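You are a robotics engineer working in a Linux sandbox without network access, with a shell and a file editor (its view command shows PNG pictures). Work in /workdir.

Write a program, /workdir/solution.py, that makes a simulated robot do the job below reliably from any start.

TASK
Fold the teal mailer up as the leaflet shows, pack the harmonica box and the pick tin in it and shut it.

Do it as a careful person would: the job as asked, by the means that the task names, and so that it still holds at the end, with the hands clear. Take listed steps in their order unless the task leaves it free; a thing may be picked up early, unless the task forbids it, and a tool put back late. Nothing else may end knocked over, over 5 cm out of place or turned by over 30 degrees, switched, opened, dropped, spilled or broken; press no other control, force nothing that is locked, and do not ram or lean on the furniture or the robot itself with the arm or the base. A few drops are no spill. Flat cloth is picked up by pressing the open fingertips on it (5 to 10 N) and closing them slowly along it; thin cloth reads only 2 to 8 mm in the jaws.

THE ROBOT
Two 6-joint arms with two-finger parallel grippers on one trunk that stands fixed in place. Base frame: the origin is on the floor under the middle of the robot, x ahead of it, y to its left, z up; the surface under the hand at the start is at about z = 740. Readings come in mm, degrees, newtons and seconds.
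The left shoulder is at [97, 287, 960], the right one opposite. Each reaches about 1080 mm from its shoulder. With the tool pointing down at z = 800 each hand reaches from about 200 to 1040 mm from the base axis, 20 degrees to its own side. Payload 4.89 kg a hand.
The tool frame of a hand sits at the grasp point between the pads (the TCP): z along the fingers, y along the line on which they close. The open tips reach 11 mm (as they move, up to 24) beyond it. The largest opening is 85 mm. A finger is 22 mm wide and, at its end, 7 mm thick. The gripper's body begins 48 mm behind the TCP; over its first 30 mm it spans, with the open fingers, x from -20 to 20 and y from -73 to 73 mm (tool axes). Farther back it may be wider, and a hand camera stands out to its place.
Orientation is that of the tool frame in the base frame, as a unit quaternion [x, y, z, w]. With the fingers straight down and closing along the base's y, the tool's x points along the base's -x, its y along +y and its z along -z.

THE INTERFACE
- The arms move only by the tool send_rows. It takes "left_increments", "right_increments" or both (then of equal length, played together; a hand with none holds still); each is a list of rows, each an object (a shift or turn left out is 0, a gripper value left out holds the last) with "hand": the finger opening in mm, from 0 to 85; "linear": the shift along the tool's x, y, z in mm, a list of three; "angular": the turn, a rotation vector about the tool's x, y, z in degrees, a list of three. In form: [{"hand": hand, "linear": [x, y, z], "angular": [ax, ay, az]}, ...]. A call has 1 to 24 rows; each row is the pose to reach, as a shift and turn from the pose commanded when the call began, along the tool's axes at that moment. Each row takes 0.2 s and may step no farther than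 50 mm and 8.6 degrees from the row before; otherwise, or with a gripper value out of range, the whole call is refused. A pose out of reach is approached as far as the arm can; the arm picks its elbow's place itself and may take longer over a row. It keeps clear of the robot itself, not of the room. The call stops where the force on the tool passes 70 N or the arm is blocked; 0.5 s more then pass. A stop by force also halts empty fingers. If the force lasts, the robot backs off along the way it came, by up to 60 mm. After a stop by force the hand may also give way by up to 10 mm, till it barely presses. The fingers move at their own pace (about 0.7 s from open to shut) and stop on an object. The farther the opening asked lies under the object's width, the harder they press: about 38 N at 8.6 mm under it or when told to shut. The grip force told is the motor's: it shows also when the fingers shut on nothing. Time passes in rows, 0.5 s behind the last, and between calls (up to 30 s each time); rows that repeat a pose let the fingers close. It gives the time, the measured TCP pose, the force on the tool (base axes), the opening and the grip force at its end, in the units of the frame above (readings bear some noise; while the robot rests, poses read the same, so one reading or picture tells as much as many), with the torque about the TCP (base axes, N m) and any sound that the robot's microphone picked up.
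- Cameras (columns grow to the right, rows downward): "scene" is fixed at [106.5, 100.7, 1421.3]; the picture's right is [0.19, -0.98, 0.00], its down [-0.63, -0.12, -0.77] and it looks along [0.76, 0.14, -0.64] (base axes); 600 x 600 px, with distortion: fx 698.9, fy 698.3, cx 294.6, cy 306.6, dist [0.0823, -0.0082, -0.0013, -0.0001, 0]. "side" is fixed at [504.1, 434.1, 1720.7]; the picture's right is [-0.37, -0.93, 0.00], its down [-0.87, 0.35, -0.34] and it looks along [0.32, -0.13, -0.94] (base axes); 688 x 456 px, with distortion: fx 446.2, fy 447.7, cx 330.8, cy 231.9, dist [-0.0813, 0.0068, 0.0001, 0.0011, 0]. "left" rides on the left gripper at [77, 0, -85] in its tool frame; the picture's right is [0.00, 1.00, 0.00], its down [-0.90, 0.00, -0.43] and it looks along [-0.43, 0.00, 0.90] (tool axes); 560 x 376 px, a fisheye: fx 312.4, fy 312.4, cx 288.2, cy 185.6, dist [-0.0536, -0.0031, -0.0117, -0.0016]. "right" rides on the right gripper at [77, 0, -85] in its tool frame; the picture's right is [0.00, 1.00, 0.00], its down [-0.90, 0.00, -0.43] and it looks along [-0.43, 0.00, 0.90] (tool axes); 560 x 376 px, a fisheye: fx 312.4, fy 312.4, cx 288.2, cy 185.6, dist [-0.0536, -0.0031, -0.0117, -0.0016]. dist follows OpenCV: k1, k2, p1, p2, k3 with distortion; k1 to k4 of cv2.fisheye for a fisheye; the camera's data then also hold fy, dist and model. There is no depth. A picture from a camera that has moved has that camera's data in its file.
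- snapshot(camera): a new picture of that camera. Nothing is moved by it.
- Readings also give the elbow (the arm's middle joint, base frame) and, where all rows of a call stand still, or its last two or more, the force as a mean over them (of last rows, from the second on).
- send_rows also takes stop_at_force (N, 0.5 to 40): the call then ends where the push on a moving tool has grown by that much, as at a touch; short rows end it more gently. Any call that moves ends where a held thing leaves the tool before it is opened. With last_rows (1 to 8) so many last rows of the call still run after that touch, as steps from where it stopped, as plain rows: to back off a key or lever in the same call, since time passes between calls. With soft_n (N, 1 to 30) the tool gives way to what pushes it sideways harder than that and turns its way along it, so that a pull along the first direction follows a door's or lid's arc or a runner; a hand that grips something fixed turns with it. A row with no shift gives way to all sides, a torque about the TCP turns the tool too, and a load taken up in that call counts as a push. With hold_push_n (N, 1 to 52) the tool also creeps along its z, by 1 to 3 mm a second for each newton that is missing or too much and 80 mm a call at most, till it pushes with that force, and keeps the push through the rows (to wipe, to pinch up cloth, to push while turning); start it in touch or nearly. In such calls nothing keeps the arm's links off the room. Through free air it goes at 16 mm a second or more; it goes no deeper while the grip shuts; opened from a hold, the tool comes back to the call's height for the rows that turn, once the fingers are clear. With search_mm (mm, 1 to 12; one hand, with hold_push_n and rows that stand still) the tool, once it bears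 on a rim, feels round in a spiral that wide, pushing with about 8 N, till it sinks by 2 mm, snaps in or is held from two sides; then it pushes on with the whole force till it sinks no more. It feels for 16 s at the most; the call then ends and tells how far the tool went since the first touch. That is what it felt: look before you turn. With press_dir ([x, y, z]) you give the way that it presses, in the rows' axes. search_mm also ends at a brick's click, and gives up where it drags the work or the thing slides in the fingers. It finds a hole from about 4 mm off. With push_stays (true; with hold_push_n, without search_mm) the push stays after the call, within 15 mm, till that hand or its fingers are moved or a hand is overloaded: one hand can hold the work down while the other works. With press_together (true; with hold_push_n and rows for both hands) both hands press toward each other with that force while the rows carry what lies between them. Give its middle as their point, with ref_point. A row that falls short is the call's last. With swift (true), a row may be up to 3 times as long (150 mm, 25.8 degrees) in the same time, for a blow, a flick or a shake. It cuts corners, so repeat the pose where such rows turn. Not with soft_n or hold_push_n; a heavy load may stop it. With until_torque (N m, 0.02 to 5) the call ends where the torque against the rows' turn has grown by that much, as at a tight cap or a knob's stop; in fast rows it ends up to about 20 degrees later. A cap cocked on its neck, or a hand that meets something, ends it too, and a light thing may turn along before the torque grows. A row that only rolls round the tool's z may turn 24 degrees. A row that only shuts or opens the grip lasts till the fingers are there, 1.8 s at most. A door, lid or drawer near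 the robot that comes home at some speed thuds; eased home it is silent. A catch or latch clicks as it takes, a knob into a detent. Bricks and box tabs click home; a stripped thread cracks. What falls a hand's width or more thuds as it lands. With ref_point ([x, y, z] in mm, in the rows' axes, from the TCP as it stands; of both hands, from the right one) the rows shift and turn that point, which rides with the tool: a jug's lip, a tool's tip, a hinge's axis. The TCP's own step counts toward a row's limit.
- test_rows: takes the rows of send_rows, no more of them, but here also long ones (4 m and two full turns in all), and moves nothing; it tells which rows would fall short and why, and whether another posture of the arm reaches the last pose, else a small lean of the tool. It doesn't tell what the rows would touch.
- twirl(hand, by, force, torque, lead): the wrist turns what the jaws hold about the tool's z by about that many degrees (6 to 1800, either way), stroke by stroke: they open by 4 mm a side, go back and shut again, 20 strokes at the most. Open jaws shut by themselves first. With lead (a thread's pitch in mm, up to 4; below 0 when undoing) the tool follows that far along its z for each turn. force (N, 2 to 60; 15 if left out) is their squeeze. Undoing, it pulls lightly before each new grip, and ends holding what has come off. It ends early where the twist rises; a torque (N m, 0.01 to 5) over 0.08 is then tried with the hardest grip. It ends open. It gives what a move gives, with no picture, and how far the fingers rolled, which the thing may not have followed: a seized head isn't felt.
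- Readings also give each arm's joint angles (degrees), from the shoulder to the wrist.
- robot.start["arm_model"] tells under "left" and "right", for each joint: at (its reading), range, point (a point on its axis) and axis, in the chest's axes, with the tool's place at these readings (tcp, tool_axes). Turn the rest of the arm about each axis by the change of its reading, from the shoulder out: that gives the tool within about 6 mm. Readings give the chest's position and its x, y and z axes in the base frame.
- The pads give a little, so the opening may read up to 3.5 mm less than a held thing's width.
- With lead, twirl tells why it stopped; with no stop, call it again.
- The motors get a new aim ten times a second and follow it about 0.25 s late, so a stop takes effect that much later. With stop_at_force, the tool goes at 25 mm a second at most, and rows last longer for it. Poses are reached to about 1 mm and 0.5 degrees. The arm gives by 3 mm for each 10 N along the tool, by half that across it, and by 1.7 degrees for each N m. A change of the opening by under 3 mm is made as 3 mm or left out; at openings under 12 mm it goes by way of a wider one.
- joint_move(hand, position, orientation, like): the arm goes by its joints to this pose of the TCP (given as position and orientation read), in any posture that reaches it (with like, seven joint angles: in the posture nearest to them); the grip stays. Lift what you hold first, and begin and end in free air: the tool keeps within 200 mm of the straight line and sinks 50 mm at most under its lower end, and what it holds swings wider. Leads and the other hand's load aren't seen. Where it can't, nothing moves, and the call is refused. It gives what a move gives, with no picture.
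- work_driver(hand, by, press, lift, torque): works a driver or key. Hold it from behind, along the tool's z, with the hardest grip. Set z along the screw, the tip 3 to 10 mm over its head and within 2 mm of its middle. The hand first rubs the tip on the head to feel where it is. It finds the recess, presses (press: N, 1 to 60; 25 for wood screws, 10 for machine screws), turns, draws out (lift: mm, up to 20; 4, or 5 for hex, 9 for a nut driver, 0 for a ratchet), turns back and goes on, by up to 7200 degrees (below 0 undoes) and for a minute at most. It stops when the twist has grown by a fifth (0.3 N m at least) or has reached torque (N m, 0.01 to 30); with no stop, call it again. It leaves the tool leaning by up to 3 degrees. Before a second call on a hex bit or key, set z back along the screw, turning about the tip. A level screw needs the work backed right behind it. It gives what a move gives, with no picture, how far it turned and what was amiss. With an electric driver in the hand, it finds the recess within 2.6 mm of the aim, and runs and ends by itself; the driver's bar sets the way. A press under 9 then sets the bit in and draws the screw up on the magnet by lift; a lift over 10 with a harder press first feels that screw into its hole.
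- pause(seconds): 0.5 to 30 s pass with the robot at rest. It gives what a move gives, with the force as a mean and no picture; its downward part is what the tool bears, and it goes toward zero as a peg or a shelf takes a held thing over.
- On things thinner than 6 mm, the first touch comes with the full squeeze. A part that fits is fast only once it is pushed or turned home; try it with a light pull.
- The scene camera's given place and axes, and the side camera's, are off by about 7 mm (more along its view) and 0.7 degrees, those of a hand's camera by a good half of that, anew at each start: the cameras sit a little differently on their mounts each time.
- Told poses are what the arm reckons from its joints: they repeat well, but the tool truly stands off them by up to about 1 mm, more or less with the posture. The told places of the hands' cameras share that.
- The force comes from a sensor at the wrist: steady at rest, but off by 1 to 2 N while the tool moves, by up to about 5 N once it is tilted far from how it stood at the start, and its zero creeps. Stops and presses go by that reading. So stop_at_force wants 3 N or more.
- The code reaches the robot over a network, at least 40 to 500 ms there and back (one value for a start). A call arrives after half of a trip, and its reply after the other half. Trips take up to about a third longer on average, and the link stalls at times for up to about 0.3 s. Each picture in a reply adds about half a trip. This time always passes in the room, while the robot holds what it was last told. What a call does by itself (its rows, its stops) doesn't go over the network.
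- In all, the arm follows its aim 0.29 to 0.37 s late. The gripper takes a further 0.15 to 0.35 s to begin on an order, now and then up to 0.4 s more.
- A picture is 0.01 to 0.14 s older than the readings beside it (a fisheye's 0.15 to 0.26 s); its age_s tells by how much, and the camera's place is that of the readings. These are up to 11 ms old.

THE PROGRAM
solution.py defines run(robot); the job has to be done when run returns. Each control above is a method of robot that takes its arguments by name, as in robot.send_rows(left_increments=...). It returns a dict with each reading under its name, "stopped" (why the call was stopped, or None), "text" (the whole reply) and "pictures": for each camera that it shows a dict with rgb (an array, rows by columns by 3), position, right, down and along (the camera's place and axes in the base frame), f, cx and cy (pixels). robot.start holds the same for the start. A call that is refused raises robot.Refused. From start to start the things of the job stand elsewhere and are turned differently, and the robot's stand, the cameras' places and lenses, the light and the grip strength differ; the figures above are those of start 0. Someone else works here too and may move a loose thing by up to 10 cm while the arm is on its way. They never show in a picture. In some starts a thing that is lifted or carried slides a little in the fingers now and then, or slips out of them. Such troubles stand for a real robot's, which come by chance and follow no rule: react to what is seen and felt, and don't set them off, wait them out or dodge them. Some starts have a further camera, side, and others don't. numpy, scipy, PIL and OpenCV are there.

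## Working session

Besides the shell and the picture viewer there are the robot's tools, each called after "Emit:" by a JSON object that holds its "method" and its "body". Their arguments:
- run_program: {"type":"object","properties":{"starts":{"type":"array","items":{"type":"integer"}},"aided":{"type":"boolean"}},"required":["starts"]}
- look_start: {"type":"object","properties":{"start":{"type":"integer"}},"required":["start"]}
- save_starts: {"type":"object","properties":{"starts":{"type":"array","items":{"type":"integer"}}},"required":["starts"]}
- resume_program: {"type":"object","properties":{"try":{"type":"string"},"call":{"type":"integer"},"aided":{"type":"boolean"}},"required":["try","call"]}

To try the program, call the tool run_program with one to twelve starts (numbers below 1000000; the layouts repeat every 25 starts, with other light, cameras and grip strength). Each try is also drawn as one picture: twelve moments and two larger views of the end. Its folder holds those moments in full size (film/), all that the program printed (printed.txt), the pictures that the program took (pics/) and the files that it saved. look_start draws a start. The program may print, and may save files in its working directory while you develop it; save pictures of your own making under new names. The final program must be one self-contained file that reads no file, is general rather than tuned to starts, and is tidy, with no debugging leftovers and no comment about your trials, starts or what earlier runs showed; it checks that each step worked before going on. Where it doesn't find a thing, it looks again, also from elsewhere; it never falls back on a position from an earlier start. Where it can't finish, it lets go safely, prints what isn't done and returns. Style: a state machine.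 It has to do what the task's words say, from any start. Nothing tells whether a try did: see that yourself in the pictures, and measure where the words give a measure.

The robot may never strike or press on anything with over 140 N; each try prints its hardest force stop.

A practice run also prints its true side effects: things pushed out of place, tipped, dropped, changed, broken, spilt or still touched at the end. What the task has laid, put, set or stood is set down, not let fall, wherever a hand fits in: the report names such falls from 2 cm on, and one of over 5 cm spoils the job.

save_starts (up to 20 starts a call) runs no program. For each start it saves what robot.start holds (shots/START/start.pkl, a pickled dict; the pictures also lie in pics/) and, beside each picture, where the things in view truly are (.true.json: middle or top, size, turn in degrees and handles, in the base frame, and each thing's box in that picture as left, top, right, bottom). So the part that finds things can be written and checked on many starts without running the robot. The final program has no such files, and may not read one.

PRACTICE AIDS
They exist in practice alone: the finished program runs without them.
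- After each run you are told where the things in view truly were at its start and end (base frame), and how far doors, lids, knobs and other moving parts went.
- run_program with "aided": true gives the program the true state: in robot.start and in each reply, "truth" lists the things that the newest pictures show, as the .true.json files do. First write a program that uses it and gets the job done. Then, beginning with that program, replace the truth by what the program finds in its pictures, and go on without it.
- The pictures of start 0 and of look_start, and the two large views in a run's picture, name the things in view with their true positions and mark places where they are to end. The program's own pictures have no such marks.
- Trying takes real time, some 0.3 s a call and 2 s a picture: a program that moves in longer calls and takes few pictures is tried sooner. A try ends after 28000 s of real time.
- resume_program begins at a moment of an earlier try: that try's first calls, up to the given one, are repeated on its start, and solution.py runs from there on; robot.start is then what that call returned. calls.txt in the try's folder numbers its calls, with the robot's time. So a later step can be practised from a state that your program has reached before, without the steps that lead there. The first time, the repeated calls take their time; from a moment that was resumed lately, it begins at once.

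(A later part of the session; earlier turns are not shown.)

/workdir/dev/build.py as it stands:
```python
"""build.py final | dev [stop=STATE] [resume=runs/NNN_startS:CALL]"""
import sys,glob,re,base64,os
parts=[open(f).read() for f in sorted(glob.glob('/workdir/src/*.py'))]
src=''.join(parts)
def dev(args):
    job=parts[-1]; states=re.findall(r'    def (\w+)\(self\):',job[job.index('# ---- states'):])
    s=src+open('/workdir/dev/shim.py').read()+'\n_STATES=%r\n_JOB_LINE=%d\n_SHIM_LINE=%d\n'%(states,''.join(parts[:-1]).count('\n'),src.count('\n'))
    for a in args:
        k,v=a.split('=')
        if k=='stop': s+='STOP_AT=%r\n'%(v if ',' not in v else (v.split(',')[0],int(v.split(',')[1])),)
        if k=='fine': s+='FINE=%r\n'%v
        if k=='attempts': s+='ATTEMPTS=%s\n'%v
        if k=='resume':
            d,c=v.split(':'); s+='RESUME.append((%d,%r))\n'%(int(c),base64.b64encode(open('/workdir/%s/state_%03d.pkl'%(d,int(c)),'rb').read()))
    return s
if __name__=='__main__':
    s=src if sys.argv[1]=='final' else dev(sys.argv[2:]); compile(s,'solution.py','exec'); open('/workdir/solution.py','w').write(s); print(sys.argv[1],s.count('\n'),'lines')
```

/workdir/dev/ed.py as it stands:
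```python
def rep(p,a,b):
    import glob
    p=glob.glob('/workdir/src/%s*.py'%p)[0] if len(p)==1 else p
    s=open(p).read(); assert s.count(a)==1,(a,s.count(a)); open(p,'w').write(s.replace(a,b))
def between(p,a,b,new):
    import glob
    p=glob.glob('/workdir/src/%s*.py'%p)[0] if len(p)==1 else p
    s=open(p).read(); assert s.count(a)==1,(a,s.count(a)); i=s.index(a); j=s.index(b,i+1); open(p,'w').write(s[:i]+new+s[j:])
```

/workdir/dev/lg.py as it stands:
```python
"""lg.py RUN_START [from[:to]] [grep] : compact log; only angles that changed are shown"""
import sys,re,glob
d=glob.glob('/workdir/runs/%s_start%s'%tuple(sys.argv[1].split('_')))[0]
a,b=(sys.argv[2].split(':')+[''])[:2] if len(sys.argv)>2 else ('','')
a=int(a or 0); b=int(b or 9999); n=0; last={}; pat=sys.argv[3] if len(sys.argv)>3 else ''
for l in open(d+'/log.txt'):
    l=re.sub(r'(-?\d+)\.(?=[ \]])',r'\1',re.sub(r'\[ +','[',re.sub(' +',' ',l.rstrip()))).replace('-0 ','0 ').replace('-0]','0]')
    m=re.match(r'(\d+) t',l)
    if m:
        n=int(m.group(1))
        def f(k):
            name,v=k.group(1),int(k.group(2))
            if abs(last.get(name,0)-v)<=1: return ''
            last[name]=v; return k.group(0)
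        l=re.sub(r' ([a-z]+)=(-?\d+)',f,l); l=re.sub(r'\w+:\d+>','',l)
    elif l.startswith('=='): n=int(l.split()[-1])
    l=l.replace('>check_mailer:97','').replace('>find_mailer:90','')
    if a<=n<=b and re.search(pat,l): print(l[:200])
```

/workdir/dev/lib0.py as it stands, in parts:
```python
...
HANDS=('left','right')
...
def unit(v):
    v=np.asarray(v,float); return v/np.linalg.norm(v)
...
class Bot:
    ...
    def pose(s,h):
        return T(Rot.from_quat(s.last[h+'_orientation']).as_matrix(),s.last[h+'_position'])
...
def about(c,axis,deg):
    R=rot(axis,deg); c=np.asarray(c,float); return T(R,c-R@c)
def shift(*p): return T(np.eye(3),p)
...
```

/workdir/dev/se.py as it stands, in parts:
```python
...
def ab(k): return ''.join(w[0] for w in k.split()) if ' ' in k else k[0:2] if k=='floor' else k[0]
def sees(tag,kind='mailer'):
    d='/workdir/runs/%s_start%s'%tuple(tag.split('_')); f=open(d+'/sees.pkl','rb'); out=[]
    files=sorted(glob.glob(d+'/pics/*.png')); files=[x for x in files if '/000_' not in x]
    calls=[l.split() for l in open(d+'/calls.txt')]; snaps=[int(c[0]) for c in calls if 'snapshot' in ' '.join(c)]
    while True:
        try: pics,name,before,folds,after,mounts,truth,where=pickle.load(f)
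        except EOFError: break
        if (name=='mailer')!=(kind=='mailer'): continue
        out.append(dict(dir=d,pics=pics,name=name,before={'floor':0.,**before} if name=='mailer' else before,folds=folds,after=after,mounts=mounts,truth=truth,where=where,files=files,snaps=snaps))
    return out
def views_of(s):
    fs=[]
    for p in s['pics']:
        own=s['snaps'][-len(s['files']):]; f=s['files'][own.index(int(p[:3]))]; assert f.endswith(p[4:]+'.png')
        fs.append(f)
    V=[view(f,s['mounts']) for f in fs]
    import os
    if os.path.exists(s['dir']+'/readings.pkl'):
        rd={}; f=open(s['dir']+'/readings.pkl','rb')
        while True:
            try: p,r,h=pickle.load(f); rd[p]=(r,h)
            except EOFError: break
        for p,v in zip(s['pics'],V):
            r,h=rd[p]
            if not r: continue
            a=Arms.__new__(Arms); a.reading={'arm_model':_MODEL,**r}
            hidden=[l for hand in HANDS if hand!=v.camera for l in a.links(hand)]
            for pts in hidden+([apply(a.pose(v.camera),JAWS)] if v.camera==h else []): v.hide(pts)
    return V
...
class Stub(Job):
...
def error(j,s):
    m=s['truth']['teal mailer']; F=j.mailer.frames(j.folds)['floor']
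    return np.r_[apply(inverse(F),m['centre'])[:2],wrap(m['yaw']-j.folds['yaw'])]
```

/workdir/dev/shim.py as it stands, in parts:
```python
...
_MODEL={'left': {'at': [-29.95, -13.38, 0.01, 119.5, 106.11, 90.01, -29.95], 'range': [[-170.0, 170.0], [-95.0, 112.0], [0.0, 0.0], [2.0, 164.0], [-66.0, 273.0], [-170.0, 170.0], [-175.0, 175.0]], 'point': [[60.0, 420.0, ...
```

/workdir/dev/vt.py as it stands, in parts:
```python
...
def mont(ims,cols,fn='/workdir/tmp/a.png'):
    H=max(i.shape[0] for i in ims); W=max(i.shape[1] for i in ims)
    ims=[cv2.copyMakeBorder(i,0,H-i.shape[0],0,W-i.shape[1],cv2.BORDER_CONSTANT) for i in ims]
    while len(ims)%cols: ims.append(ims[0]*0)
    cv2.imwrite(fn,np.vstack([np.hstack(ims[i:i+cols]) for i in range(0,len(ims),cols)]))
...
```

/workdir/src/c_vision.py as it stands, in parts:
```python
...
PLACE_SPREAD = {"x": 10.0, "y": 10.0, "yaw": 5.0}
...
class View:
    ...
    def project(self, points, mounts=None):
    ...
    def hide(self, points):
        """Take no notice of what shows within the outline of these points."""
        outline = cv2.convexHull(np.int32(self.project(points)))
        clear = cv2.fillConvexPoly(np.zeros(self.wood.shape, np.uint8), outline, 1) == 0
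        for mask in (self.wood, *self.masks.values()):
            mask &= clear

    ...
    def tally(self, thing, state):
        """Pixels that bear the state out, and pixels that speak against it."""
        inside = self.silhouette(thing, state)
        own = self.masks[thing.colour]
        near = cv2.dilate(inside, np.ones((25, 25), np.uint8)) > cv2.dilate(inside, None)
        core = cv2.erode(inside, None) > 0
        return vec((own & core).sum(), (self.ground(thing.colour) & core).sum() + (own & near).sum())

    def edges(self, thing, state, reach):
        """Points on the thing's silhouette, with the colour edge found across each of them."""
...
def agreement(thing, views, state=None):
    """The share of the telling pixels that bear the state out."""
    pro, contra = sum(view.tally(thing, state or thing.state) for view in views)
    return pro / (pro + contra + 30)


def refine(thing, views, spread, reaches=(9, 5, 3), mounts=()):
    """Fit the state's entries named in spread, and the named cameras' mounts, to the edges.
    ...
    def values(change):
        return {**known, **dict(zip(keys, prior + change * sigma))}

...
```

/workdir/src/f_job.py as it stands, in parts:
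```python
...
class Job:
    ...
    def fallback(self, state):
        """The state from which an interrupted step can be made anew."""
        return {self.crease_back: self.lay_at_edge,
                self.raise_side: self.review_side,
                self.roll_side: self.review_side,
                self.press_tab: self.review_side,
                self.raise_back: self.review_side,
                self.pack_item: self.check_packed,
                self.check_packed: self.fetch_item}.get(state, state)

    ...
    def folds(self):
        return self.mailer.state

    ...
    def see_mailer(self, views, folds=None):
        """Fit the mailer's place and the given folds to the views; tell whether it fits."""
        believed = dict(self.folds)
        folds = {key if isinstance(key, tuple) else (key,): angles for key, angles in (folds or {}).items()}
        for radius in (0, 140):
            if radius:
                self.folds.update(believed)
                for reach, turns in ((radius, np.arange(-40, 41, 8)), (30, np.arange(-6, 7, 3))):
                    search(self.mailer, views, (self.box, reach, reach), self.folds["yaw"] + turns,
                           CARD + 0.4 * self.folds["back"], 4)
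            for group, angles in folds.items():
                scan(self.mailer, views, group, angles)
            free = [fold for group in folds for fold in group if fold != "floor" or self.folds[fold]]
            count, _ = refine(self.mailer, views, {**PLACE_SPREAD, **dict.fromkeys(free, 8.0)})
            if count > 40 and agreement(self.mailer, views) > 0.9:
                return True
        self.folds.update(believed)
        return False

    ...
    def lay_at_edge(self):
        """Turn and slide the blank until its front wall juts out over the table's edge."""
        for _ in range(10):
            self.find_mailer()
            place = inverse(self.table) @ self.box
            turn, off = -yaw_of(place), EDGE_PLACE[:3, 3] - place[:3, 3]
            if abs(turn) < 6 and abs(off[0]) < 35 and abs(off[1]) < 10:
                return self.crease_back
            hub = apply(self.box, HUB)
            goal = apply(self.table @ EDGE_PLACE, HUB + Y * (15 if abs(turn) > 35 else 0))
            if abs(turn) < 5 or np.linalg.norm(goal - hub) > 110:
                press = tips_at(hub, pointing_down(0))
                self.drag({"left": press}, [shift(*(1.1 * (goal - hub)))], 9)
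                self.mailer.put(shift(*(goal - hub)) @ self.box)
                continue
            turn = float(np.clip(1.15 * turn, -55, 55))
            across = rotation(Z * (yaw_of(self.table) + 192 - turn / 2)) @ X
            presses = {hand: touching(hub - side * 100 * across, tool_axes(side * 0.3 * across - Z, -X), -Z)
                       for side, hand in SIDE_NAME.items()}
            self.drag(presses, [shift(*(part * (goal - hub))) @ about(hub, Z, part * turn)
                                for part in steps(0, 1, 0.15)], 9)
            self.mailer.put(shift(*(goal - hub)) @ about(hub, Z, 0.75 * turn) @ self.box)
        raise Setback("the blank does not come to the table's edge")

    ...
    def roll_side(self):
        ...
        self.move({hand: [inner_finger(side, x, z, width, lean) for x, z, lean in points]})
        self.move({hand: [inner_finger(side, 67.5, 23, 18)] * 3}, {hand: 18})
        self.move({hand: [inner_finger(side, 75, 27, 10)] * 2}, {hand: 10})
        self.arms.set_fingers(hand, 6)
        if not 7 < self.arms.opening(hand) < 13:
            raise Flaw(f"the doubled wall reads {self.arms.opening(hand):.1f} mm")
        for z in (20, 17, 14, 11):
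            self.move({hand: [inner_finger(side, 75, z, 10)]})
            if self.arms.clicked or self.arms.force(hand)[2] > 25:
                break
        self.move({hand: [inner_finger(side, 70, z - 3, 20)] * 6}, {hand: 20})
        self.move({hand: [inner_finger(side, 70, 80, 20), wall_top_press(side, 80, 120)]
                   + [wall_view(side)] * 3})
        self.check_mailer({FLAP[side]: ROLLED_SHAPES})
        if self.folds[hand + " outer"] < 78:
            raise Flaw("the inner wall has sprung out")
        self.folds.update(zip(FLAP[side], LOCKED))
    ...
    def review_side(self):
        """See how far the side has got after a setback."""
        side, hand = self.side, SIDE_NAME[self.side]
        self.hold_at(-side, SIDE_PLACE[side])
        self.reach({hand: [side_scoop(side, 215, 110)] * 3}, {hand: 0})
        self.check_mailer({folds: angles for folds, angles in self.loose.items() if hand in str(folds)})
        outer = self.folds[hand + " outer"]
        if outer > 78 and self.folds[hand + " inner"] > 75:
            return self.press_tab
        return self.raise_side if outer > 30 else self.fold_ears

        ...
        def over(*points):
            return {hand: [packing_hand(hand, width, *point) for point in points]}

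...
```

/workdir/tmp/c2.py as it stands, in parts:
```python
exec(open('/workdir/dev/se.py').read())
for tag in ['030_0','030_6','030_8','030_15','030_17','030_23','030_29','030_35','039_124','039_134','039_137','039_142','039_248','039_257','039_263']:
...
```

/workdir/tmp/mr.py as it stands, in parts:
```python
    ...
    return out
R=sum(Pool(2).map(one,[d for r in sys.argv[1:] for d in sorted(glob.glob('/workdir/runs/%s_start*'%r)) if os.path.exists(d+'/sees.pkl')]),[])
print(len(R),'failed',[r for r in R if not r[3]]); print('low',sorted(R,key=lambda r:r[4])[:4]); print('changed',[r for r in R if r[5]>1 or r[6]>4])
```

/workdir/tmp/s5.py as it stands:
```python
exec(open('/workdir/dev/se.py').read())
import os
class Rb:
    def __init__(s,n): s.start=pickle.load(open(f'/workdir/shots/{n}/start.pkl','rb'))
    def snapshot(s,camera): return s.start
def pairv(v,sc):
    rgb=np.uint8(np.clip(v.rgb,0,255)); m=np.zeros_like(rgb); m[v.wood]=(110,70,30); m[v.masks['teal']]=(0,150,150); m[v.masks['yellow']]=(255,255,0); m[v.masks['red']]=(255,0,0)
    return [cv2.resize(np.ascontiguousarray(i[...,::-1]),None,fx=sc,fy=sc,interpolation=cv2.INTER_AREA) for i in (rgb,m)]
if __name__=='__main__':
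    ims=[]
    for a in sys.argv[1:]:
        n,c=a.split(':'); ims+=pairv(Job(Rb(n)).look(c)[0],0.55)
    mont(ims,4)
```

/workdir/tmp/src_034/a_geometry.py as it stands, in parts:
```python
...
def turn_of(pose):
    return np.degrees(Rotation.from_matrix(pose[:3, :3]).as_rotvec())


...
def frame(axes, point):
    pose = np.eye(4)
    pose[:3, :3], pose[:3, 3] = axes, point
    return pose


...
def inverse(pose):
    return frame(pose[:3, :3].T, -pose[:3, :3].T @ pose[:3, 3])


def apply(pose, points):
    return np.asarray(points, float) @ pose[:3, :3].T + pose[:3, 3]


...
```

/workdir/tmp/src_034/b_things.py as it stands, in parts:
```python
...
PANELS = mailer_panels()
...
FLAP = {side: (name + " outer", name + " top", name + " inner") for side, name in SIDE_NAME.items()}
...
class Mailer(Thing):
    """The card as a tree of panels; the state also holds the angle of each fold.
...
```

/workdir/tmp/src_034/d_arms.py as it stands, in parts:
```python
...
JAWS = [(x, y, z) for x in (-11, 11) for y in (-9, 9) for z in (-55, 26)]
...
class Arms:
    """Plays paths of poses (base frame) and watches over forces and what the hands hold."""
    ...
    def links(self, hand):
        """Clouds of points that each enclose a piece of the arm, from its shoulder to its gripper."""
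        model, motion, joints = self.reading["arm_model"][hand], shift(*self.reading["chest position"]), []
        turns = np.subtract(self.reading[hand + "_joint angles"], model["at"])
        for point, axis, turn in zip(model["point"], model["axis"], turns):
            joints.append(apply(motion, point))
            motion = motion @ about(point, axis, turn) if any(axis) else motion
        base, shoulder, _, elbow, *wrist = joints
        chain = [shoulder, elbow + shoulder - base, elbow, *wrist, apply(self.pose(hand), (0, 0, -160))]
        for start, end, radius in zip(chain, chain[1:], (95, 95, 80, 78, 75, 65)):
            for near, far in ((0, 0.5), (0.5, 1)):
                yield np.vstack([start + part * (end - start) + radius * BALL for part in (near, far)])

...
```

```bash
cd /workdir; python3 dev/lg.py 040_127 138:260 | cut -c1-130 | sed 's/roll_side/rs/'
```

```text
== raise_side side -1 call 138
139 t241 raise_side:402 box[-2 1 2] y0 t0 L[-1 1 1] R[2 0 0] w0.0/2.9 f=90 lfe=90 lbe=90 lo=90 lt=34 li=69 rfe=89 rbe=89 ro=90 rt=
 see raise_side:414>check_mailer:124 True 0.97 err[-1.5 0.1] y1.2 moved 1.0 lo=89/90 0.2s
== rs side -1 call 142
143 t243 rs:425 box[-2 1 2] y0 t0 L[0 1 1] R[1 0 2] w0.0/2.9
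144 t244 rs:425 box[-2 1 2] y0 t0 L[0 1 0] R[1 0 1] w0.0/2.9 lo=88
145 t245 rs:425 box[-2 1 2] y0 t0 L[0 1 1] R[1 0 0] w0.0/2.9
146 t246 rs:425 box[-2 1 2] y0 t0 L[0 0 2] R[1 0 0] w0.0/2.9
147 t247 rs:425 box[-2 1 2] y0 t0 L[0 1 2] R[1 0 1] w0.0/2.9 lo=90
148 t248 rs:425 box[-2 1 2] y0 t0 L[-1 1 2] R[1 0 0] w0.0/2.9 lt=39
149 t249 rs:425 box[-2 1 2] y0 t0 L[-1 0 3] R[1 0 0] w0.0/2.9 lt=51
150 t250 rs:425 box[-2 1 2] y0 t0 L[-3 0 4] R[2 1 -1] w0.0/2.9 lt=56
151 t252 rs:425 box[-2 1 2] y0 t0 L[-4 -1 8] R[2 1 -1] w0.0/2.9 lt=75
152 t253 rs:425 box[-2 1 2] y0 t0 L[-5 -2 10] R[3 1 -1] w0.0/2.9 lt=90
153 t254 rs:425 box[-2 1 2] y0 t0 L[-5 -4 25] R[2 2 -1] w0.0/2.9 lt=95 li=66
154 t255 rs:425 box[-2 1 2] y0 t0 L[-4 -4 25] R[2 2 -1] w0.0/2.9 li=64
155 t256 rs:425 box[-2 1 2] y0 t0 L[-5 -4 24] R[2 2 -2] w0.0/2.9 lt=98 li=62
156 t257 rs:425 box[-1 1 2] y0 t0 L[-4 -4 24] R[2 2 -1] w0.0/2.9 li=60
157 t258 rs:425 box[-1 1 2] y0 t0 L[-4 -4 24] R[2 1 -2] w0.0/2.9
158 t259 rs:425 box[-1 1 2] y0 t0 L[-4 -4 24] R[2 2 -2] w0.0/2.9
159 t260 rs:425 box[-1 1 2] y0 t0 L[-2 1 3] R[2 0 0] w0.0/2.9 lt=84
160 t261 rs:425 box[-2 1 2] y0 t0 L[0 0 0] R[0 0 0] w0.0/2.9 lbe=87 lo=54 lt=55
161 t262 rs:429 box[-2 1 2] y0 t0 L[0 0 0] R[0 1 0] w0.0/2.9 lo=52
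162 t263 rs:429 box[-2 1 2] y0 t0 L[0 0 0] R[0 0 0] w0.0/2.9 b=89
163 t264 rs:429 box[-2 1 2] y0 t0 L[1 1 1] R[0 0 0] w0.0/2.9
164 t265 rs:429 box[-2 1 2] y0 t0 L[1 1 1] R[0 1 0] w0.0/2.9
165 t266 rs:429 box[-2 1 2] y0 t0 L[1 1 1] R[0 1 0] w0.0/2.9 l=6
166 t267 rs:429 box[-2 1 2] y0 t0 L[2 1 1] R[0 0 0] w0.0/2.9
167 t268 rs:429 box[-2 1 2] y0 t0 L[2 2 1] R[0 0 0] w0.0/2.9
168 t270 rs:431 box[-2 1 2] y0 t0 L[2 1 2] R[0 0 0] w34.0/2.9
169 t271 rs:432 box[-2 1 2] y0 t0 L[1 1 2] R[0 0 1] w34.0/2.9
170 t272 rs:432 box[-2 1 2] y0 t0 L[1 1 2] R[0 0 0] w34.0/2.9
171 t273 rs:432 box[-2 0 2] y0 t0 L[1 1 2] R[1 0 0] w34.0/2.9 lo=65
172 t274 rs:432 box[-2 0 2] y0 t0 L[0 1 1] R[1 0 0] w34.0/2.9 lbe=89 lo=86
173 t275 rs:432 box[-2 0 2] y0 t0 L[0 1 1] R[1 0 0] w34.0/2.9
174 t276 rs:432 box[-2 1 2] y0 t0 L[-1 1 1] R[2 0 0] w34.0/2.9 lo=88
175 t277 rs:432 box[-2 0 2] y0 t0 L[-1 1 1] R[2 0 1] w34.0/2.9 lo=86
176 t278 rs:432 box[-2 1 2] y0 t0 L[-1 1 0] R[1 0 0] w34.0/2.9 li=64
177 t279 rs:432 box[-2 0 2] y0 t0 L[-1 1 0] R[1 0 0] w34.0/2.9 lt=57 li=69
178 t280 rs:432 box[-2 1 2] y0 t0 L[-1 0 2] R[0 0 0] w34.0/2.9 lo=88 lt=61 li=74
179 t281 rs:432 box[-2 1 2] y0 t0 L[-2 0 2] R[2 0 0] w34.0/2.9 lo=90 lt=64 li=79
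180 t282 rs:432 box[-2 1 2] y0 t0 L[-3 1 2] R[2 0 0] w34.4/2.9 lt=67 li=83
181 t284 rs:433 box[-2 1 2] y0 t0 L[-2 0 -1] R[2 1 1] w16.7/2.9 lt=73 li=97
182 t285 rs:433 box[-2 1 2] y0 t0 L[-2 0 -1] R[3 0 1] w16.7/2.9
183 t286 rs:433 box[-2 1 2] y0 t0 L[-2 0 -2] R[2 1 1] w16.7/2.9
184 t288 rs:434 box[-2 1 3] y0 t1 L[-3 0 -3] R[3 0 2] w10.1/2.9 lt=69 li=109
185 t289 rs:434 box[-2 1 3] y0 t0 L[-3 0 -3] R[3 0 3] w10.1/2.9
186 t291 rs:435 box[-1 1 3] y0 t0 L[-4 1 -3] R[4 0 2] w9.7/2.9
187 t292 rs:439 box[-1 1 2] y0 t0 L[-2 -2 7] R[3 1 0] w9.7/2.9
188 t293 rs:439 box[-1 1 2] y0 t0 L[-2 -5 16] R[3 1 0] w9.1/2.9 lt=71
189 t294 rs:439 box[-1 1 2] y0 t0 L[-2 -6 20] R[3 2 0] w9.7/2.9 lt=76 li=104
190 t295 rs:439 box[-1 1 2] y0 t0 L[-2 -5 23] R[2 2 0] w9.7/2.9 lt=80 li=100 click
191 t296 rs:442 box[-2 0 2] y0 t0 L[0 0 0] R[0 1 0] w19.6/2.9
192 t298 rs:442 box[-2 0 2] y0 t0 L[0 0 0] R[1 1 0] w19.6/2.9
193 t299 rs:442 box[-2 0 2] y0 t0 L[0 0 0] R[0 1 0] w19.6/2.9
194 t300 rs:442 box[-2 0 2] y0 t0 L[0 0 0] R[0 1 0] w19.6/2.9
195 t301 rs:442 box[-2 0 2] y0 t0 L[0 0 0] R[0 1 0] w19.6/2.9
196 t302 rs:442 box[-2 0 2] y0 t0 L[0 0 0] R[0 1 0] w19.6/2.9
197 t303 rs:443 box[-2 0 2] y0 t0 L[0 0 0] R[0 0 0] w19.6/2.9
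198 t304 rs:443 box[-2 0 2] y0 t0 L[0 0 -1] R[0 1 -1] w19.6/2.9
199 t305 rs:443 box[-2 1 2] y0 t0 L[0 0 0] R[0 1 -1] w19.6/2.9
200 t306 rs:443 box[-2 0 2] y0 t0 L[0 0 0] R[0 0 -1] w19.6/2.9
201 t307 rs:443 box[-2 0 2] y0 t0 L[0 0 0] R[0 0 -1] w19.6/2.9
202 t308 rs:443 box[-2 0 2] y0 t0 L[0 1 0] R[0 0 -1] w19.6/2.9
203 t309 rs:443 box[-2 0 2] y0 t0 L[0 0 0] R[0 1 -1] w19.6/2.9
 see rs:445>check_mailer:124 True 0.97 err[-1 0.3] y0.3 moved 0.9 lo=91/90 lt=84/80 li=96/99 0.3s
== press_tab side -1 call 206
207 t312 press_tab:461 box[-2 0 2] y0 t0 L[0 0 1] R[1 0 0] w0.0/2.9
208 t316 press_tab:464 box[-2 0 2] y0 t0 L[0 1 0] R[1 1 0] w0.0/2.9 lt=88 li=91
209 t318 press_tab:468 box[-2 0 2] y0 t0 L[0 0 0] R[0 0 0] w0.0/2.9
 see press_tab:469>check_mailer:124 True 0.98 err[-0.9 0.2] y0.4 moved 1.0 lo=90/90 lt=84/88 li=96/91 0.2s
== fold_tuck side -1 call 212
```

```bash
cd /workdir; sed -i 's/self.arms.force(hand)\[2\] > 25/self.arms.force(hand)[2] > 32/' src/f_job.py; cat > tmp/s6.py <<'E'
# mailer sighting: overlay, hidden parts greyed
exec(open('/workdir/dev/se.py').read())
ims=[]
for a in sys.argv[1:]:
    tag,c=a.split(':')
    s=[s for s in sees(tag) if int(s['pics'][0][:3])>=int(c)][0]
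    V=views_of(s); j=Stub({'floor':0,**s['after']})
    for v in V:
        im=over(v,j.mailer,1); p=v.project(apply(j.box,(0,30,40)))
        off=~(v.wood|v.masks['teal']); im[off]=im[off]//2+np.uint8([0,0,70])
        if v.camera=='scene':
            x,y=np.clip(p,(150,100),(450,500)).astype(int); im=cv2.resize(im[y-100:y+100,x-150:x+150],(560,376))
        ims.append(cv2.resize(im,None,fx=.8,fy=.8,interpolation=cv2.INTER_AREA))
    j=Stub(s['before']); ok=j.see_mailer(V,s['folds']); print(a,ok,'%.2f'%agreement(j.mailer,V),[sum(len(p[1]) for p in v.edges(j.mailer,j.folds,3)) for v in V],{ab(k):round(j.folds[k]) for k in PANELS})
    for key,ch in (s['folds'] or {}).items():
        if isinstance(key,tuple):
            print([(c,int(np.subtract(*sum(v.tally(j.mailer,{**s['before'],**dict(zip(key,c))})-v.tally(j.mailer,s['before']) for v in V)))) for c in ch])
mont(ims,3)
E
python3 tmp/s6.py 040_127:140 040_127:204
```

```text
040_127:140 True 0.97 [128, 66, 47] {'fl': 0, 'f': 90, 'b': 87, 'l': 6, 't': 1, 'rfe': 88, 'rbe': 88, 'rw': 0, 'ro': 90, 'rt': 84, 'ri': 96, 'lfe': 88, 'lbe': 88, 'lw': 0, 'lo': 89, 'lt': 57, 'li': 41}
040_127:204 True 0.97 [166, 87, 42] {'fl': 0, 'f': 90, 'b': 87, 'l': 6, 't': 1, 'rfe': 88, 'rbe': 88, 'rw': 0, 'ro': 90, 'rt': 84, 'ri': 96, 'lfe': 88, 'lbe': 88, 'lw': 0, 'lo': 91, 'lt': 84, 'li': 96}
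[((90.0, 84.0, 96.0), 0), ((50, 54, 15), -7141), ((50, 54, 38), -6865), ((50, 54, 62), -6521), ((70, 54, 15), -3381), ((70, 54, 38), -3203), ((70, 54, 62), -3146)]
```

View /workdir/tmp/a.png

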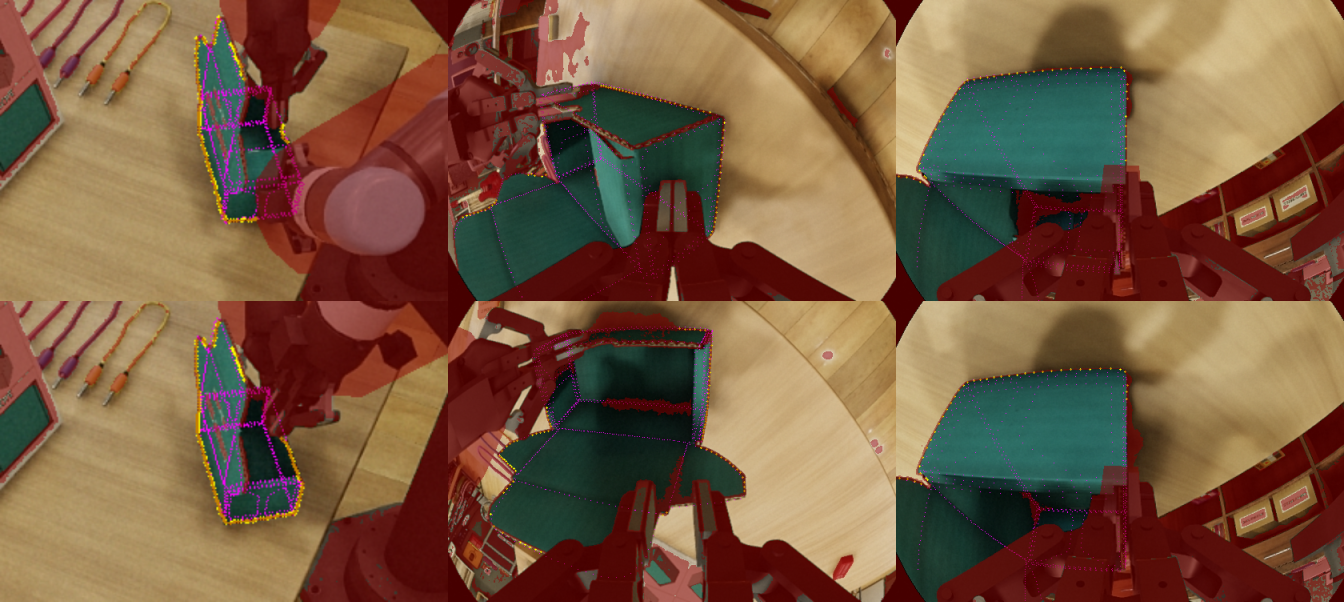

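```bash
cd /workdir; sed -n 1,60p dev/mock.py | cut -c1-200; grep -n "def \|^class" dev/model.py dev/lib0.py | head -40
```

```text
import pickle,json,sys,glob
import numpy as np
from scipy.spatial.transform import Rotation as Rot
from lib0 import T,ik,HANDS
class Mock:
    class Refused(Exception): pass
    def __init__(s,n):
        s.start=pickle.load(open(f'/workdir/shots/{n}/start.pkl','rb'))
        s.start['truth']=json.load(open(f'/workdir/shots/{n}/pics/000_scene.true.json'))['things']
        s.st=dict(s.start); s.P={h:T(Rot.from_quat(s.start[h+'_orientation']).as_matrix(),s.start[h+'_position']) for h in HANDS}
        s.log=[]; s.w={h:85. for h in HANDS}; s.calls=0
    def send_rows(s,**kw):
        P0=dict(s.P); n=max(len(kw.get(h+'_increments',[])) for h in HANDS); s.calls+=1
        for i in range(n):
            for h in HANDS:
                if h+'_increments' in kw:
                    r=kw[h+'_increments'][i]
                    s.P[h]=P0[h]@T(Rot.from_rotvec(np.radians(r.get('angular',[0,0,0]))).as_matrix(),r.get('linear',[0,0,0]))
                    s.w[h]=r.get('hand',s.w[h])
            s.log.append((dict(s.P),dict(s.w)))
        for h in HANDS:
            s.st[h+'_position']=list(s.P[h][:3,3]); s.st[h+'_orientation']=list(Rot.from_matrix(s.P[h][:3,:3]).as_quat()); s.st[h+'_opening']=s.w[h]
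        s.st['clock']+=0.2*n+0.9
        return dict(s.st)
    def snapshot(s,camera): return dict(s.st)
    def pause(s,seconds): return dict(s.st)
if __name__=='__main__':
    g={}; exec(open(sys.argv[1]).read(),g); m=Mock(int(sys.argv[2])); g['run'](m); print('clock',m.st['clock'],'calls',m.calls)
dev/model.py:3:def mir(P): return [(-x,y) for x,y in P]
dev/model.py:4:def flip(P): return [(x,-y) for x,y in P]
dev/model.py:5:def rect(x0,x1,y0,y1): return [(x0,y0),(x1,y0),(x1,y1),(x0,y1)]
dev/model.py:20:def frames(ang,B=np.eye(4)):
dev/model.py:26:def prism(P): return np.array([(x,y,z) for x,y in P for z in (0,3)],float)
dev/model.py:27:def boxp(x,y,z): return np.array([(a,b,c) for a in x for b in y for c in z],float)
dev/model.py:28:def link(a,b,r,hx):
dev/model.py:31:def cyl(r,z0,z1):
dev/model.py:33:def gripper(w):
dev/model.py:48:def cloud(P,step=4.):
dev/model.py:55:def gcloud(w):
dev/model.py:62:def pdist(n,Q):
dev/model.py:65:def clear(M,w,F,lim=4):
dev/model.py:71:def armpts(h,M):
dev/model.py:76:def handgap(ML,wl,MR,wr):
dev/model.py:80:def tablegap(h,M,w,edge):
dev/model.py:82:    def d(P):
dev/model.py:87:def draw(scenes,fn,views=((0,0),(90,0),(0,90)),s=1.0,span=(460,330),cols=None,ctr=(0,30,90)):
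dev/lib0.py:7:def V(*a): return np.array(a,float)
dev/lib0.py:8:def unit(v):
dev/lib0.py:10:def rot(axis,deg): return Rot.from_rotvec(unit(axis)*math.radians(deg)).as_matrix()
dev/lib0.py:11:def T(R=np.eye(3),p=(0,0,0)):
dev/lib0.py:13:def inv(M): return T(M[:3,:3].T,-M[:3,:3].T@M[:3,3])
dev/lib0.py:14:def app(M,P): return np.asarray(P,float)@M[:3,:3].T+M[:3,3]
dev/lib0.py:15:def rotvec(R): return np.degrees(Rot.from_matrix(R).as_rotvec())
dev/lib0.py:16:def axes(z,x):
dev/lib0.py:18:def blend(A,B,t):
dev/lib0.py:20:def tipz(w): return -32.8+math.sqrt(57.5**2-(w/2-5.7)**2)
dev/lib0.py:21:def project(p,P):
dev/lib0.py:34:def ik(h,M):
dev/lib0.py:50:class Bot:
dev/lib0.py:51:    def __init__(s,robot):
dev/lib0.py:55:    def pose(s,h):
dev/lib0.py:57:    def take(s,r):
dev/lib0.py:66:    def angles(s):
dev/lib0.py:68:    def box(s):
dev/lib0.py:70:    def snap(s,c):
dev/lib0.py:72:    def move(s,paths,grip=None,mm=45,deg=8,**kw):
dev/lib0.py:107:    def rep(s,tag,h):
dev/lib0.py:110:def tool(B,tip,z,x,w=0,off=(0,0)):
```

```bash
cd /workdir; sed -n 34,49p dev/lib0.py; cat > tmp/s7.py <<'E'
# replay a sighting of run 039 with arm masks rebuilt from the hand cameras' poses
exec(open('/workdir/dev/se.py').read())
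from scipy.optimize import least_squares
def joints(hand,M):
    m=_MODEL[hand]; home=frame(np.array(m['tool_axes']).T,m['tcp'])
    def fk(q):
        T=shift(0,0,960)
        for p,a,t in zip(m['point'],m['axis'],q-np.array(m['at'])):
            if any(a): T=T@about(p,a,t)
        return T@home
    def res(q): D=inverse(M)@fk(q); return np.r_[D[:3,3],turn_of(D)*3,q[2]]
    r=least_squares(res,np.array(m['at'],float)); assert r.cost<5,r.cost; return r.x
def masked(s):
    V=views_of(s); a=Arms.__new__(Arms); a.reading={'arm_model':_MODEL,'chest position':(0,0,960)}
    cam=frame(np.column_stack([(0,1,0),unit((-.9,0,-.43)),unit((-.43,0,.9))]),(77,0,-85))
    for v in V[1:]:
        M=v.told@inverse(cam); M[:3,:3]=Rotation.from_matrix(M[:3,:3]).as_matrix(); h=v.camera
        a.reading.update({h+'_position':M[:3,3],h+'_orientation':Rotation.from_matrix(M[:3,:3]).as_quat(),h+'_joint angles':joints(h,M)})
    return V,a
if __name__=='__main__':
  ims=[]
  for x in sys.argv[2:]:
    tag,c=x.split(':'); s=[s for s in sees(tag) if int(s['pics'][0][:3])>=int(c)][0]; V,a=masked(s)
    for v in V:
        for pts in [l for h in HANDS if h!=v.camera for l in a.links(h)]+([apply(a.pose(v.camera),JAWS)] if v.camera==sys.argv[1] else []): v.hide(pts)
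    j=Stub(s['before'])
    for v in V:
        im=over(v,j.mailer,1); off=~(v.wood|v.masks['teal']); im[off]=im[off]//2+np.uint8([0,0,70]); ims.append(cv2.resize(im,(448,300),interpolation=cv2.INTER_AREA))
    print([sum(len(p[1]) for p in v.edges(j.mailer,j.folds,3)) for v in V],refine(j.mailer,V,PLACE_SPREAD),agreement(j.mailer,V))
    j=Stub(s['before']); print(j.see_mailer(V,s['folds']))
  mont(ims,3)
E
python3 tmp/s7.py left 039_134:98
```

```text
def ik(h,M):
    s=1 if h=='left' else -1
    base=V(60,420*s,960); zt=M[:3,2]; W=M[:3,3]-242*zt-base
    phi=math.atan2(W[1],W[0])+s*math.asin(min(1,134/math.hypot(W[0],W[1])))
    e=V(math.cos(phi),math.sin(phi),0); n=V(-e[1],e[0],0)
    sd=zt@n; a5=np.cross(unit(zt-sd*n),n); W1=W-100*a5
    re,rz=W1@e,W1[2]; d=math.hypot(re,rz)
    q4=math.acos(np.clip((d*d-425**2-392**2)/(2*425*392),-1,1))
    q2=math.atan2(re,rz)-math.atan2(392*math.sin(q4),425+392*math.cos(q4))
    th=math.atan2(a5@e,a5[2])
    if th<-math.pi/2: th+=2*math.pi
    q7=-s*math.atan2(np.cross(-a5,M[:3,0])@zt,-a5@M[:3,0])
    q=np.degrees([-s*phi,q2,q4,math.pi/2+q2+q4-th,math.pi/2+s*math.asin(sd),q7])
    sh=base-138*s*n; e1=sh+425*(math.sin(q2)*e+math.cos(q2)*Z); e2=e1+131*s*n
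    w0=e2+392*(math.sin(q2+q4)*e+math.cos(q2+q4)*Z); w1=w0-127*s*n
    return q,817-d,[sh,e1,e2,w0,w1,w1+100*a5]
[0, 4, 0] (30, {'x': np.float64(5.702088133951855), 'y': np.float64(5.832260888835453), 'yaw': np.float64(0.4966023284443507)}) 0.9961907087479397
False
```

View /workdir/tmp/a.png

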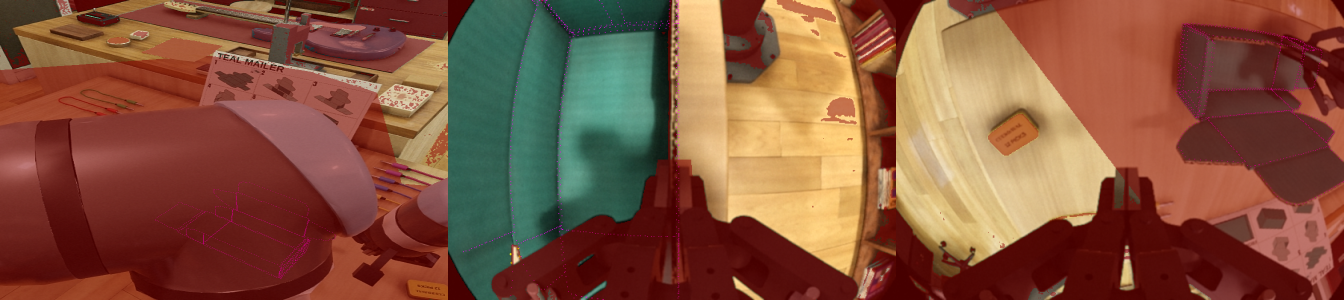

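```bash
cd /workdir; cat > tmp/mr2.py <<'E'
exec(open('/workdir/tmp/s7.py').read().split("if __name__")[0])
from multiprocessing import Pool
def one(d):
    tag=d.split('/')[-1].replace('_start','_'); out=[]
    for s in sees(tag):
        if len(s['pics'])!=3: continue
        try: V,a=masked(s)
        except AssertionError: out.append(None); continue
        B=Mailer(); B.state=s['before']; Bi=inverse(B.pose())
        holder=[h for h in HANDS if np.abs(apply(Bi,a.pose(h)[:3,3])[1]+45)<40 and apply(Bi,a.pose(h)[:3,3])[2]<70 and abs(apply(Bi,a.pose(h)[:3,3])[0])<60]
        t0=[v.masks['teal'].sum() for v in V]
        for v in V:
            for pts in [l for h in HANDS if h!=v.camera for l in a.links(h)]+([apply(a.pose(v.camera),JAWS)] if v.camera in holder else []): v.hide(pts)
        kept=[round(float(v.masks['teal'].sum()/(t+1)),2) for v,t in zip(V,t0)]
        j=Stub(s['before']); ok=j.see_mailer(V,s['folds']); n,_=refine(j.mailer,V,PLACE_SPREAD,(3,))
        keys=[k for g in s['folds'] or () for k in (g if isinstance(g,tuple) else (g,))]
        bad={ab(k):(round(j.folds[k]),tv(s,k)) for k in keys if k!='floor' and tv(s,k)>-900 and abs(j.folds[k]-tv(s,k))>12 and 'ear' not in k}
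        out.append((tag,s['pics'][0][:3],s['where'][:14],ok,round(float(agreement(j.mailer,V)),2),n,kept,np.round(error(j,s),1).tolist(),bad))
    return out
R=sum(Pool(2).map(one,[d for r in sys.argv[1:] for d in sorted(glob.glob('/workdir/runs/%s_start*'%r)) if os.path.exists(d+'/sees.pkl')]),[]) if (os:=__import__('os')) else 0
print(len(R),'no ik',R.count(None)); R=[r for r in R if r]
for name,sel in (('failed',[r for r in R if not r[3]]),('low count',sorted(R,key=lambda r:r[5])[:6]),('low agree',sorted(R,key=lambda r:r[4])[:4]),('hand view masked',sorted(R,key=lambda r:min(r[6][1:]))[:6]),('pose',sorted(R,key=lambda r:-max(np.abs(r[7][:2])))[:6]),('folds',[r for r in R if r[8]][:14])):
    print(name); [print('  ',*r) for r in sel]
E
python3 - <<'E'
exec(open('/workdir/dev/ed.py').read())
between('c',"""        outline = cv2.convexHull(np.int32(self.project(points)))""","    def ground","""        rays = apply(inverse(self.pose()), points)
        ahead = rays[:, 2] / np.linalg.norm(rays, axis=1)
        if ahead.max() > 0.5:
            outline = cv2.convexHull(np.int32(self.project(np.asarray(points)[ahead > 0.1])))
            clear = cv2.fillConvexPoly(np.zeros(self.wood.shape, np.uint8), outline, 1) == 0
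            for mask in (self.wood, *self.masks.values()):
                mask &= clear

""")
E
time python3 tmp/mr2.py 039
```

```text
285 no ik 0
failed
low count
   039_134 133 change_hands:4 True 0.97 54 [0.1, 1.0, 0.98] [1.7, -1.5, 1.6] {}
   039_134 146 raise_side:409 True 0.96 82 [0.14, 1.0, 0.98] [1.6, -2.1, 2.0] {}
   039_134 158 roll_side:437> True 0.98 92 [0.12, 1.0, 0.98] [0.5, -0.2, 0.5] {}
   039_134 164 press_tab:467> True 0.98 98 [0.12, 1.0, 0.98] [0.3, 1.3, -0.5] {}
   039_134 167 fold_tuck:503> True 0.99 108 [0.12, 1.0, 0.98] [1.8, -1.4, 1.7] {}
   039_134 204 pack_item:583> True 0.97 112 [0.13, 1.0, 1.0] [0.7, 1.0, 1.0] {}
low agree
   039_248 274 pack_item:583> True 0.93 163 [0.74, 0.7, 0.95] [-0.0, 0.9, -1.3] {}
   039_248 304 pack_item:583> True 0.93 162 [0.74, 0.69, 0.91] [0.3, 0.8, -1.1] {}
   039_137 239 pack_item:583> True 0.94 164 [0.79, 0.75, 0.92] [0.2, -0.9, -0.8] {}
   039_137 269 pack_item:583> True 0.94 158 [0.78, 0.75, 0.92] [-0.9, -1.0, -0.8] {}
hand view masked
   039_248 304 pack_item:583> True 0.93 162 [0.74, 0.69, 0.91] [0.3, 0.8, -1.1] {}
   039_248 244 pack_item:583> True 0.94 160 [0.74, 0.7, 0.92] [0.5, 0.8, -0.3] {}
   039_248 274 pack_item:583> True 0.93 163 [0.74, 0.7, 0.95] [-0.0, 0.9, -1.3] {}
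   039_142 263 pack_item:583> True 0.94 270 [0.94, 0.71, 0.96] [0.9, -0.1, 0.1] {}
   039_142 293 pack_item:583> True 0.94 261 [0.95, 0.71, 0.95] [0.4, -0.3, -0.9] {}
   039_137 311 pack_item:583> True 0.94 165 [0.79, 0.73, 0.92] [0.0, -0.8, -0.7] {}
pose
   039_124 121 review_side:48 True 1.0 244 [0.99, 0.99, 1.0] [5.8, -1.4, -0.9] {}
   039_124 131 raise_back:451 True 1.0 214 [0.91, 0.99, 0.9] [5.6, 0.5, -0.4] {}
   039_124 146 review_side:48 True 1.0 271 [0.99, 0.99, 1.0] [5.4, -2.1, -1.0] {'rt': (54, 86), 'ri': (38, 93)}
   039_137 139 change_hands:4 True 0.98 153 [0.92, 1.0, 0.97] [2.3, -4.4, -0.4] {}
   039_263 165 raise_back:451 True 0.99 288 [0.91, 0.99, 0.9] [4.4, -0.2, -0.2] {}
   039_263 180 review_side:48 True 1.0 291 [0.99, 0.99, 1.0] [4.4, -3.4, -1.2] {'rt': (53, 95), 'ri': (38, 85)}
folds
   039_124 146 review_side:48 True 1.0 271 [0.99, 0.99, 1.0] [5.4, -2.1, -1.0] {'rt': (54, 86), 'ri': (38, 93)}
   039_124 152 press_tab:467> True 1.0 272 [1.0, 0.99, 1.0] [3.2, -1.5, -1.1] {'rt': (53, 95), 'ri': (38, 85)}
   039_127 130 roll_side:437> True 0.99 211 [1.0, 1.0, 0.98] [-0.8, 0.8, 0.2] {'lo': (53, 90), 'li': (41, 69)}
   039_127 136 review_side:48 True 0.99 245 [1.0, 1.0, 0.98] [-1.0, 0.8, 0.5] {'lo': (53, 90), 'lt': (57, 34), 'li': (41, 69)}
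   039_127 153 roll_side:437> True 0.98 238 [1.0, 1.0, 0.98] [-1.6, 0.0, 0.8] {'lo': (56, 90), 'li': (39, 69)}
   039_127 159 review_side:48 True 0.98 209 [1.0, 1.0, 0.98] [-1.7, 0.2, 0.8] {'lo': (58, 90), 'lt': (52, 34), 'li': (37, 69)}
   039_127 176 roll_side:437> True 0.98 258 [1.0, 1.0, 0.98] [-1.1, -1.2, 0.9] {'lo': (56, 90), 'li': (41, 69)}
   039_127 182 review_side:48 True 0.98 220 [1.0, 1.0, 0.98] [-1.3, -0.5, 0.6] {'lo': (58, 90), 'lt': (53, 36), 'li': (38, 69)}
   039_127 199 roll_side:437> True 0.98 257 [1.0, 1.0, 0.98] [-1.0, -1.8, 0.4] {'lo': (57, 90), 'li': (41, 69)}
   039_142 145 review_side:48 True 1.0 396 [0.97, 0.99, 1.0] [3.5, -2.4, -0.4] {'rt': (54, 95), 'ri': (38, 85)}
   039_142 151 press_tab:467> True 1.0 359 [1.0, 0.99, 1.0] [2.0, -2.6, -0.8] {'rt': (53, 95), 'ri': (38, 84)}
   039_248 126 review_side:48 True 0.99 210 [0.96, 0.99, 1.0] [-0.4, -1.9, -1.1] {'rt': (54, 87), 'ri': (38, 92)}
   039_263 180 review_side:48 True 1.0 291 [0.99, 0.99, 1.0] [4.4, -3.4, -1.2] {'rt': (53, 95), 'ri': (38, 85)}
   039_263 186 press_tab:467> True 1.0 314 [0.99, 0.99, 1.0] [2.2, -3.3, -1.2] {'rt': (52, 95), 'ri': (38, 85)}
real	1m45.211s
user	2m32.535s
sys	0m1.659s
```

```bash
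cd /workdir; python3 - <<'E'
exec(open('/workdir/dev/ed.py').read())
rep('f','''if outer > 78 and self.folds[hand + " inner"] > 75:''','''if outer > 78 and FLAP[side] in self.loose:''')
rep('f','''if count > 40 and agreement''','''if count > (20 if self.holder else 40) and agreement''')
E
python3 dev/mk.py 2,13 2>&1 | tail -5 | cut -c1-200; python3 tmp/sh.py | cut -c1-250
python3 dev/build.py dev; rm -rf tmp/src_041; cp -r src tmp/src_041
```

```text
The mailer is packed and shut.
start 2 edge 164 clock 341 calls 127
The mailer is packed and shut.
start 13 edge 164 clock 371 calls 136
agree [(np.float64(0.96), 8), (np.float64(0.96), 27), (np.float64(0.96), 33), (np.float64(0.96), 208), (np.float64(0.96), 220)]
minview [(np.float64(0.89), 8), (np.float64(0.89), 244), (np.float64(0.9), 233), (np.float64(0.91), 24), (np.float64(0.91), 33), (np.float64(0.91), 220)]
err [6.2 7.6 0.9]
contrast [(np.float64(0.18), 263, 163), (np.float64(0.33), 241, 161), (np.float64(0.6), 275, 211), (np.float64(0.65), 255, 157), (np.float64(0.73), 256, 213), (np.float64(0.74), 25, 215)] look s 0.15037447974999998
('pick tin', 'scene') 133 / 140 false []
('pick tin', 'left') 138 / 140 false []
('pick tin', 'right') 138 / 140 false []
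('harmonica box', 'scene') 138 / 140 false [(134, 50)]
('harmonica box', 'left') 95 / 140 false []
('harmonica box', 'right') 36 / 140 false []
dev 1533 lines
```

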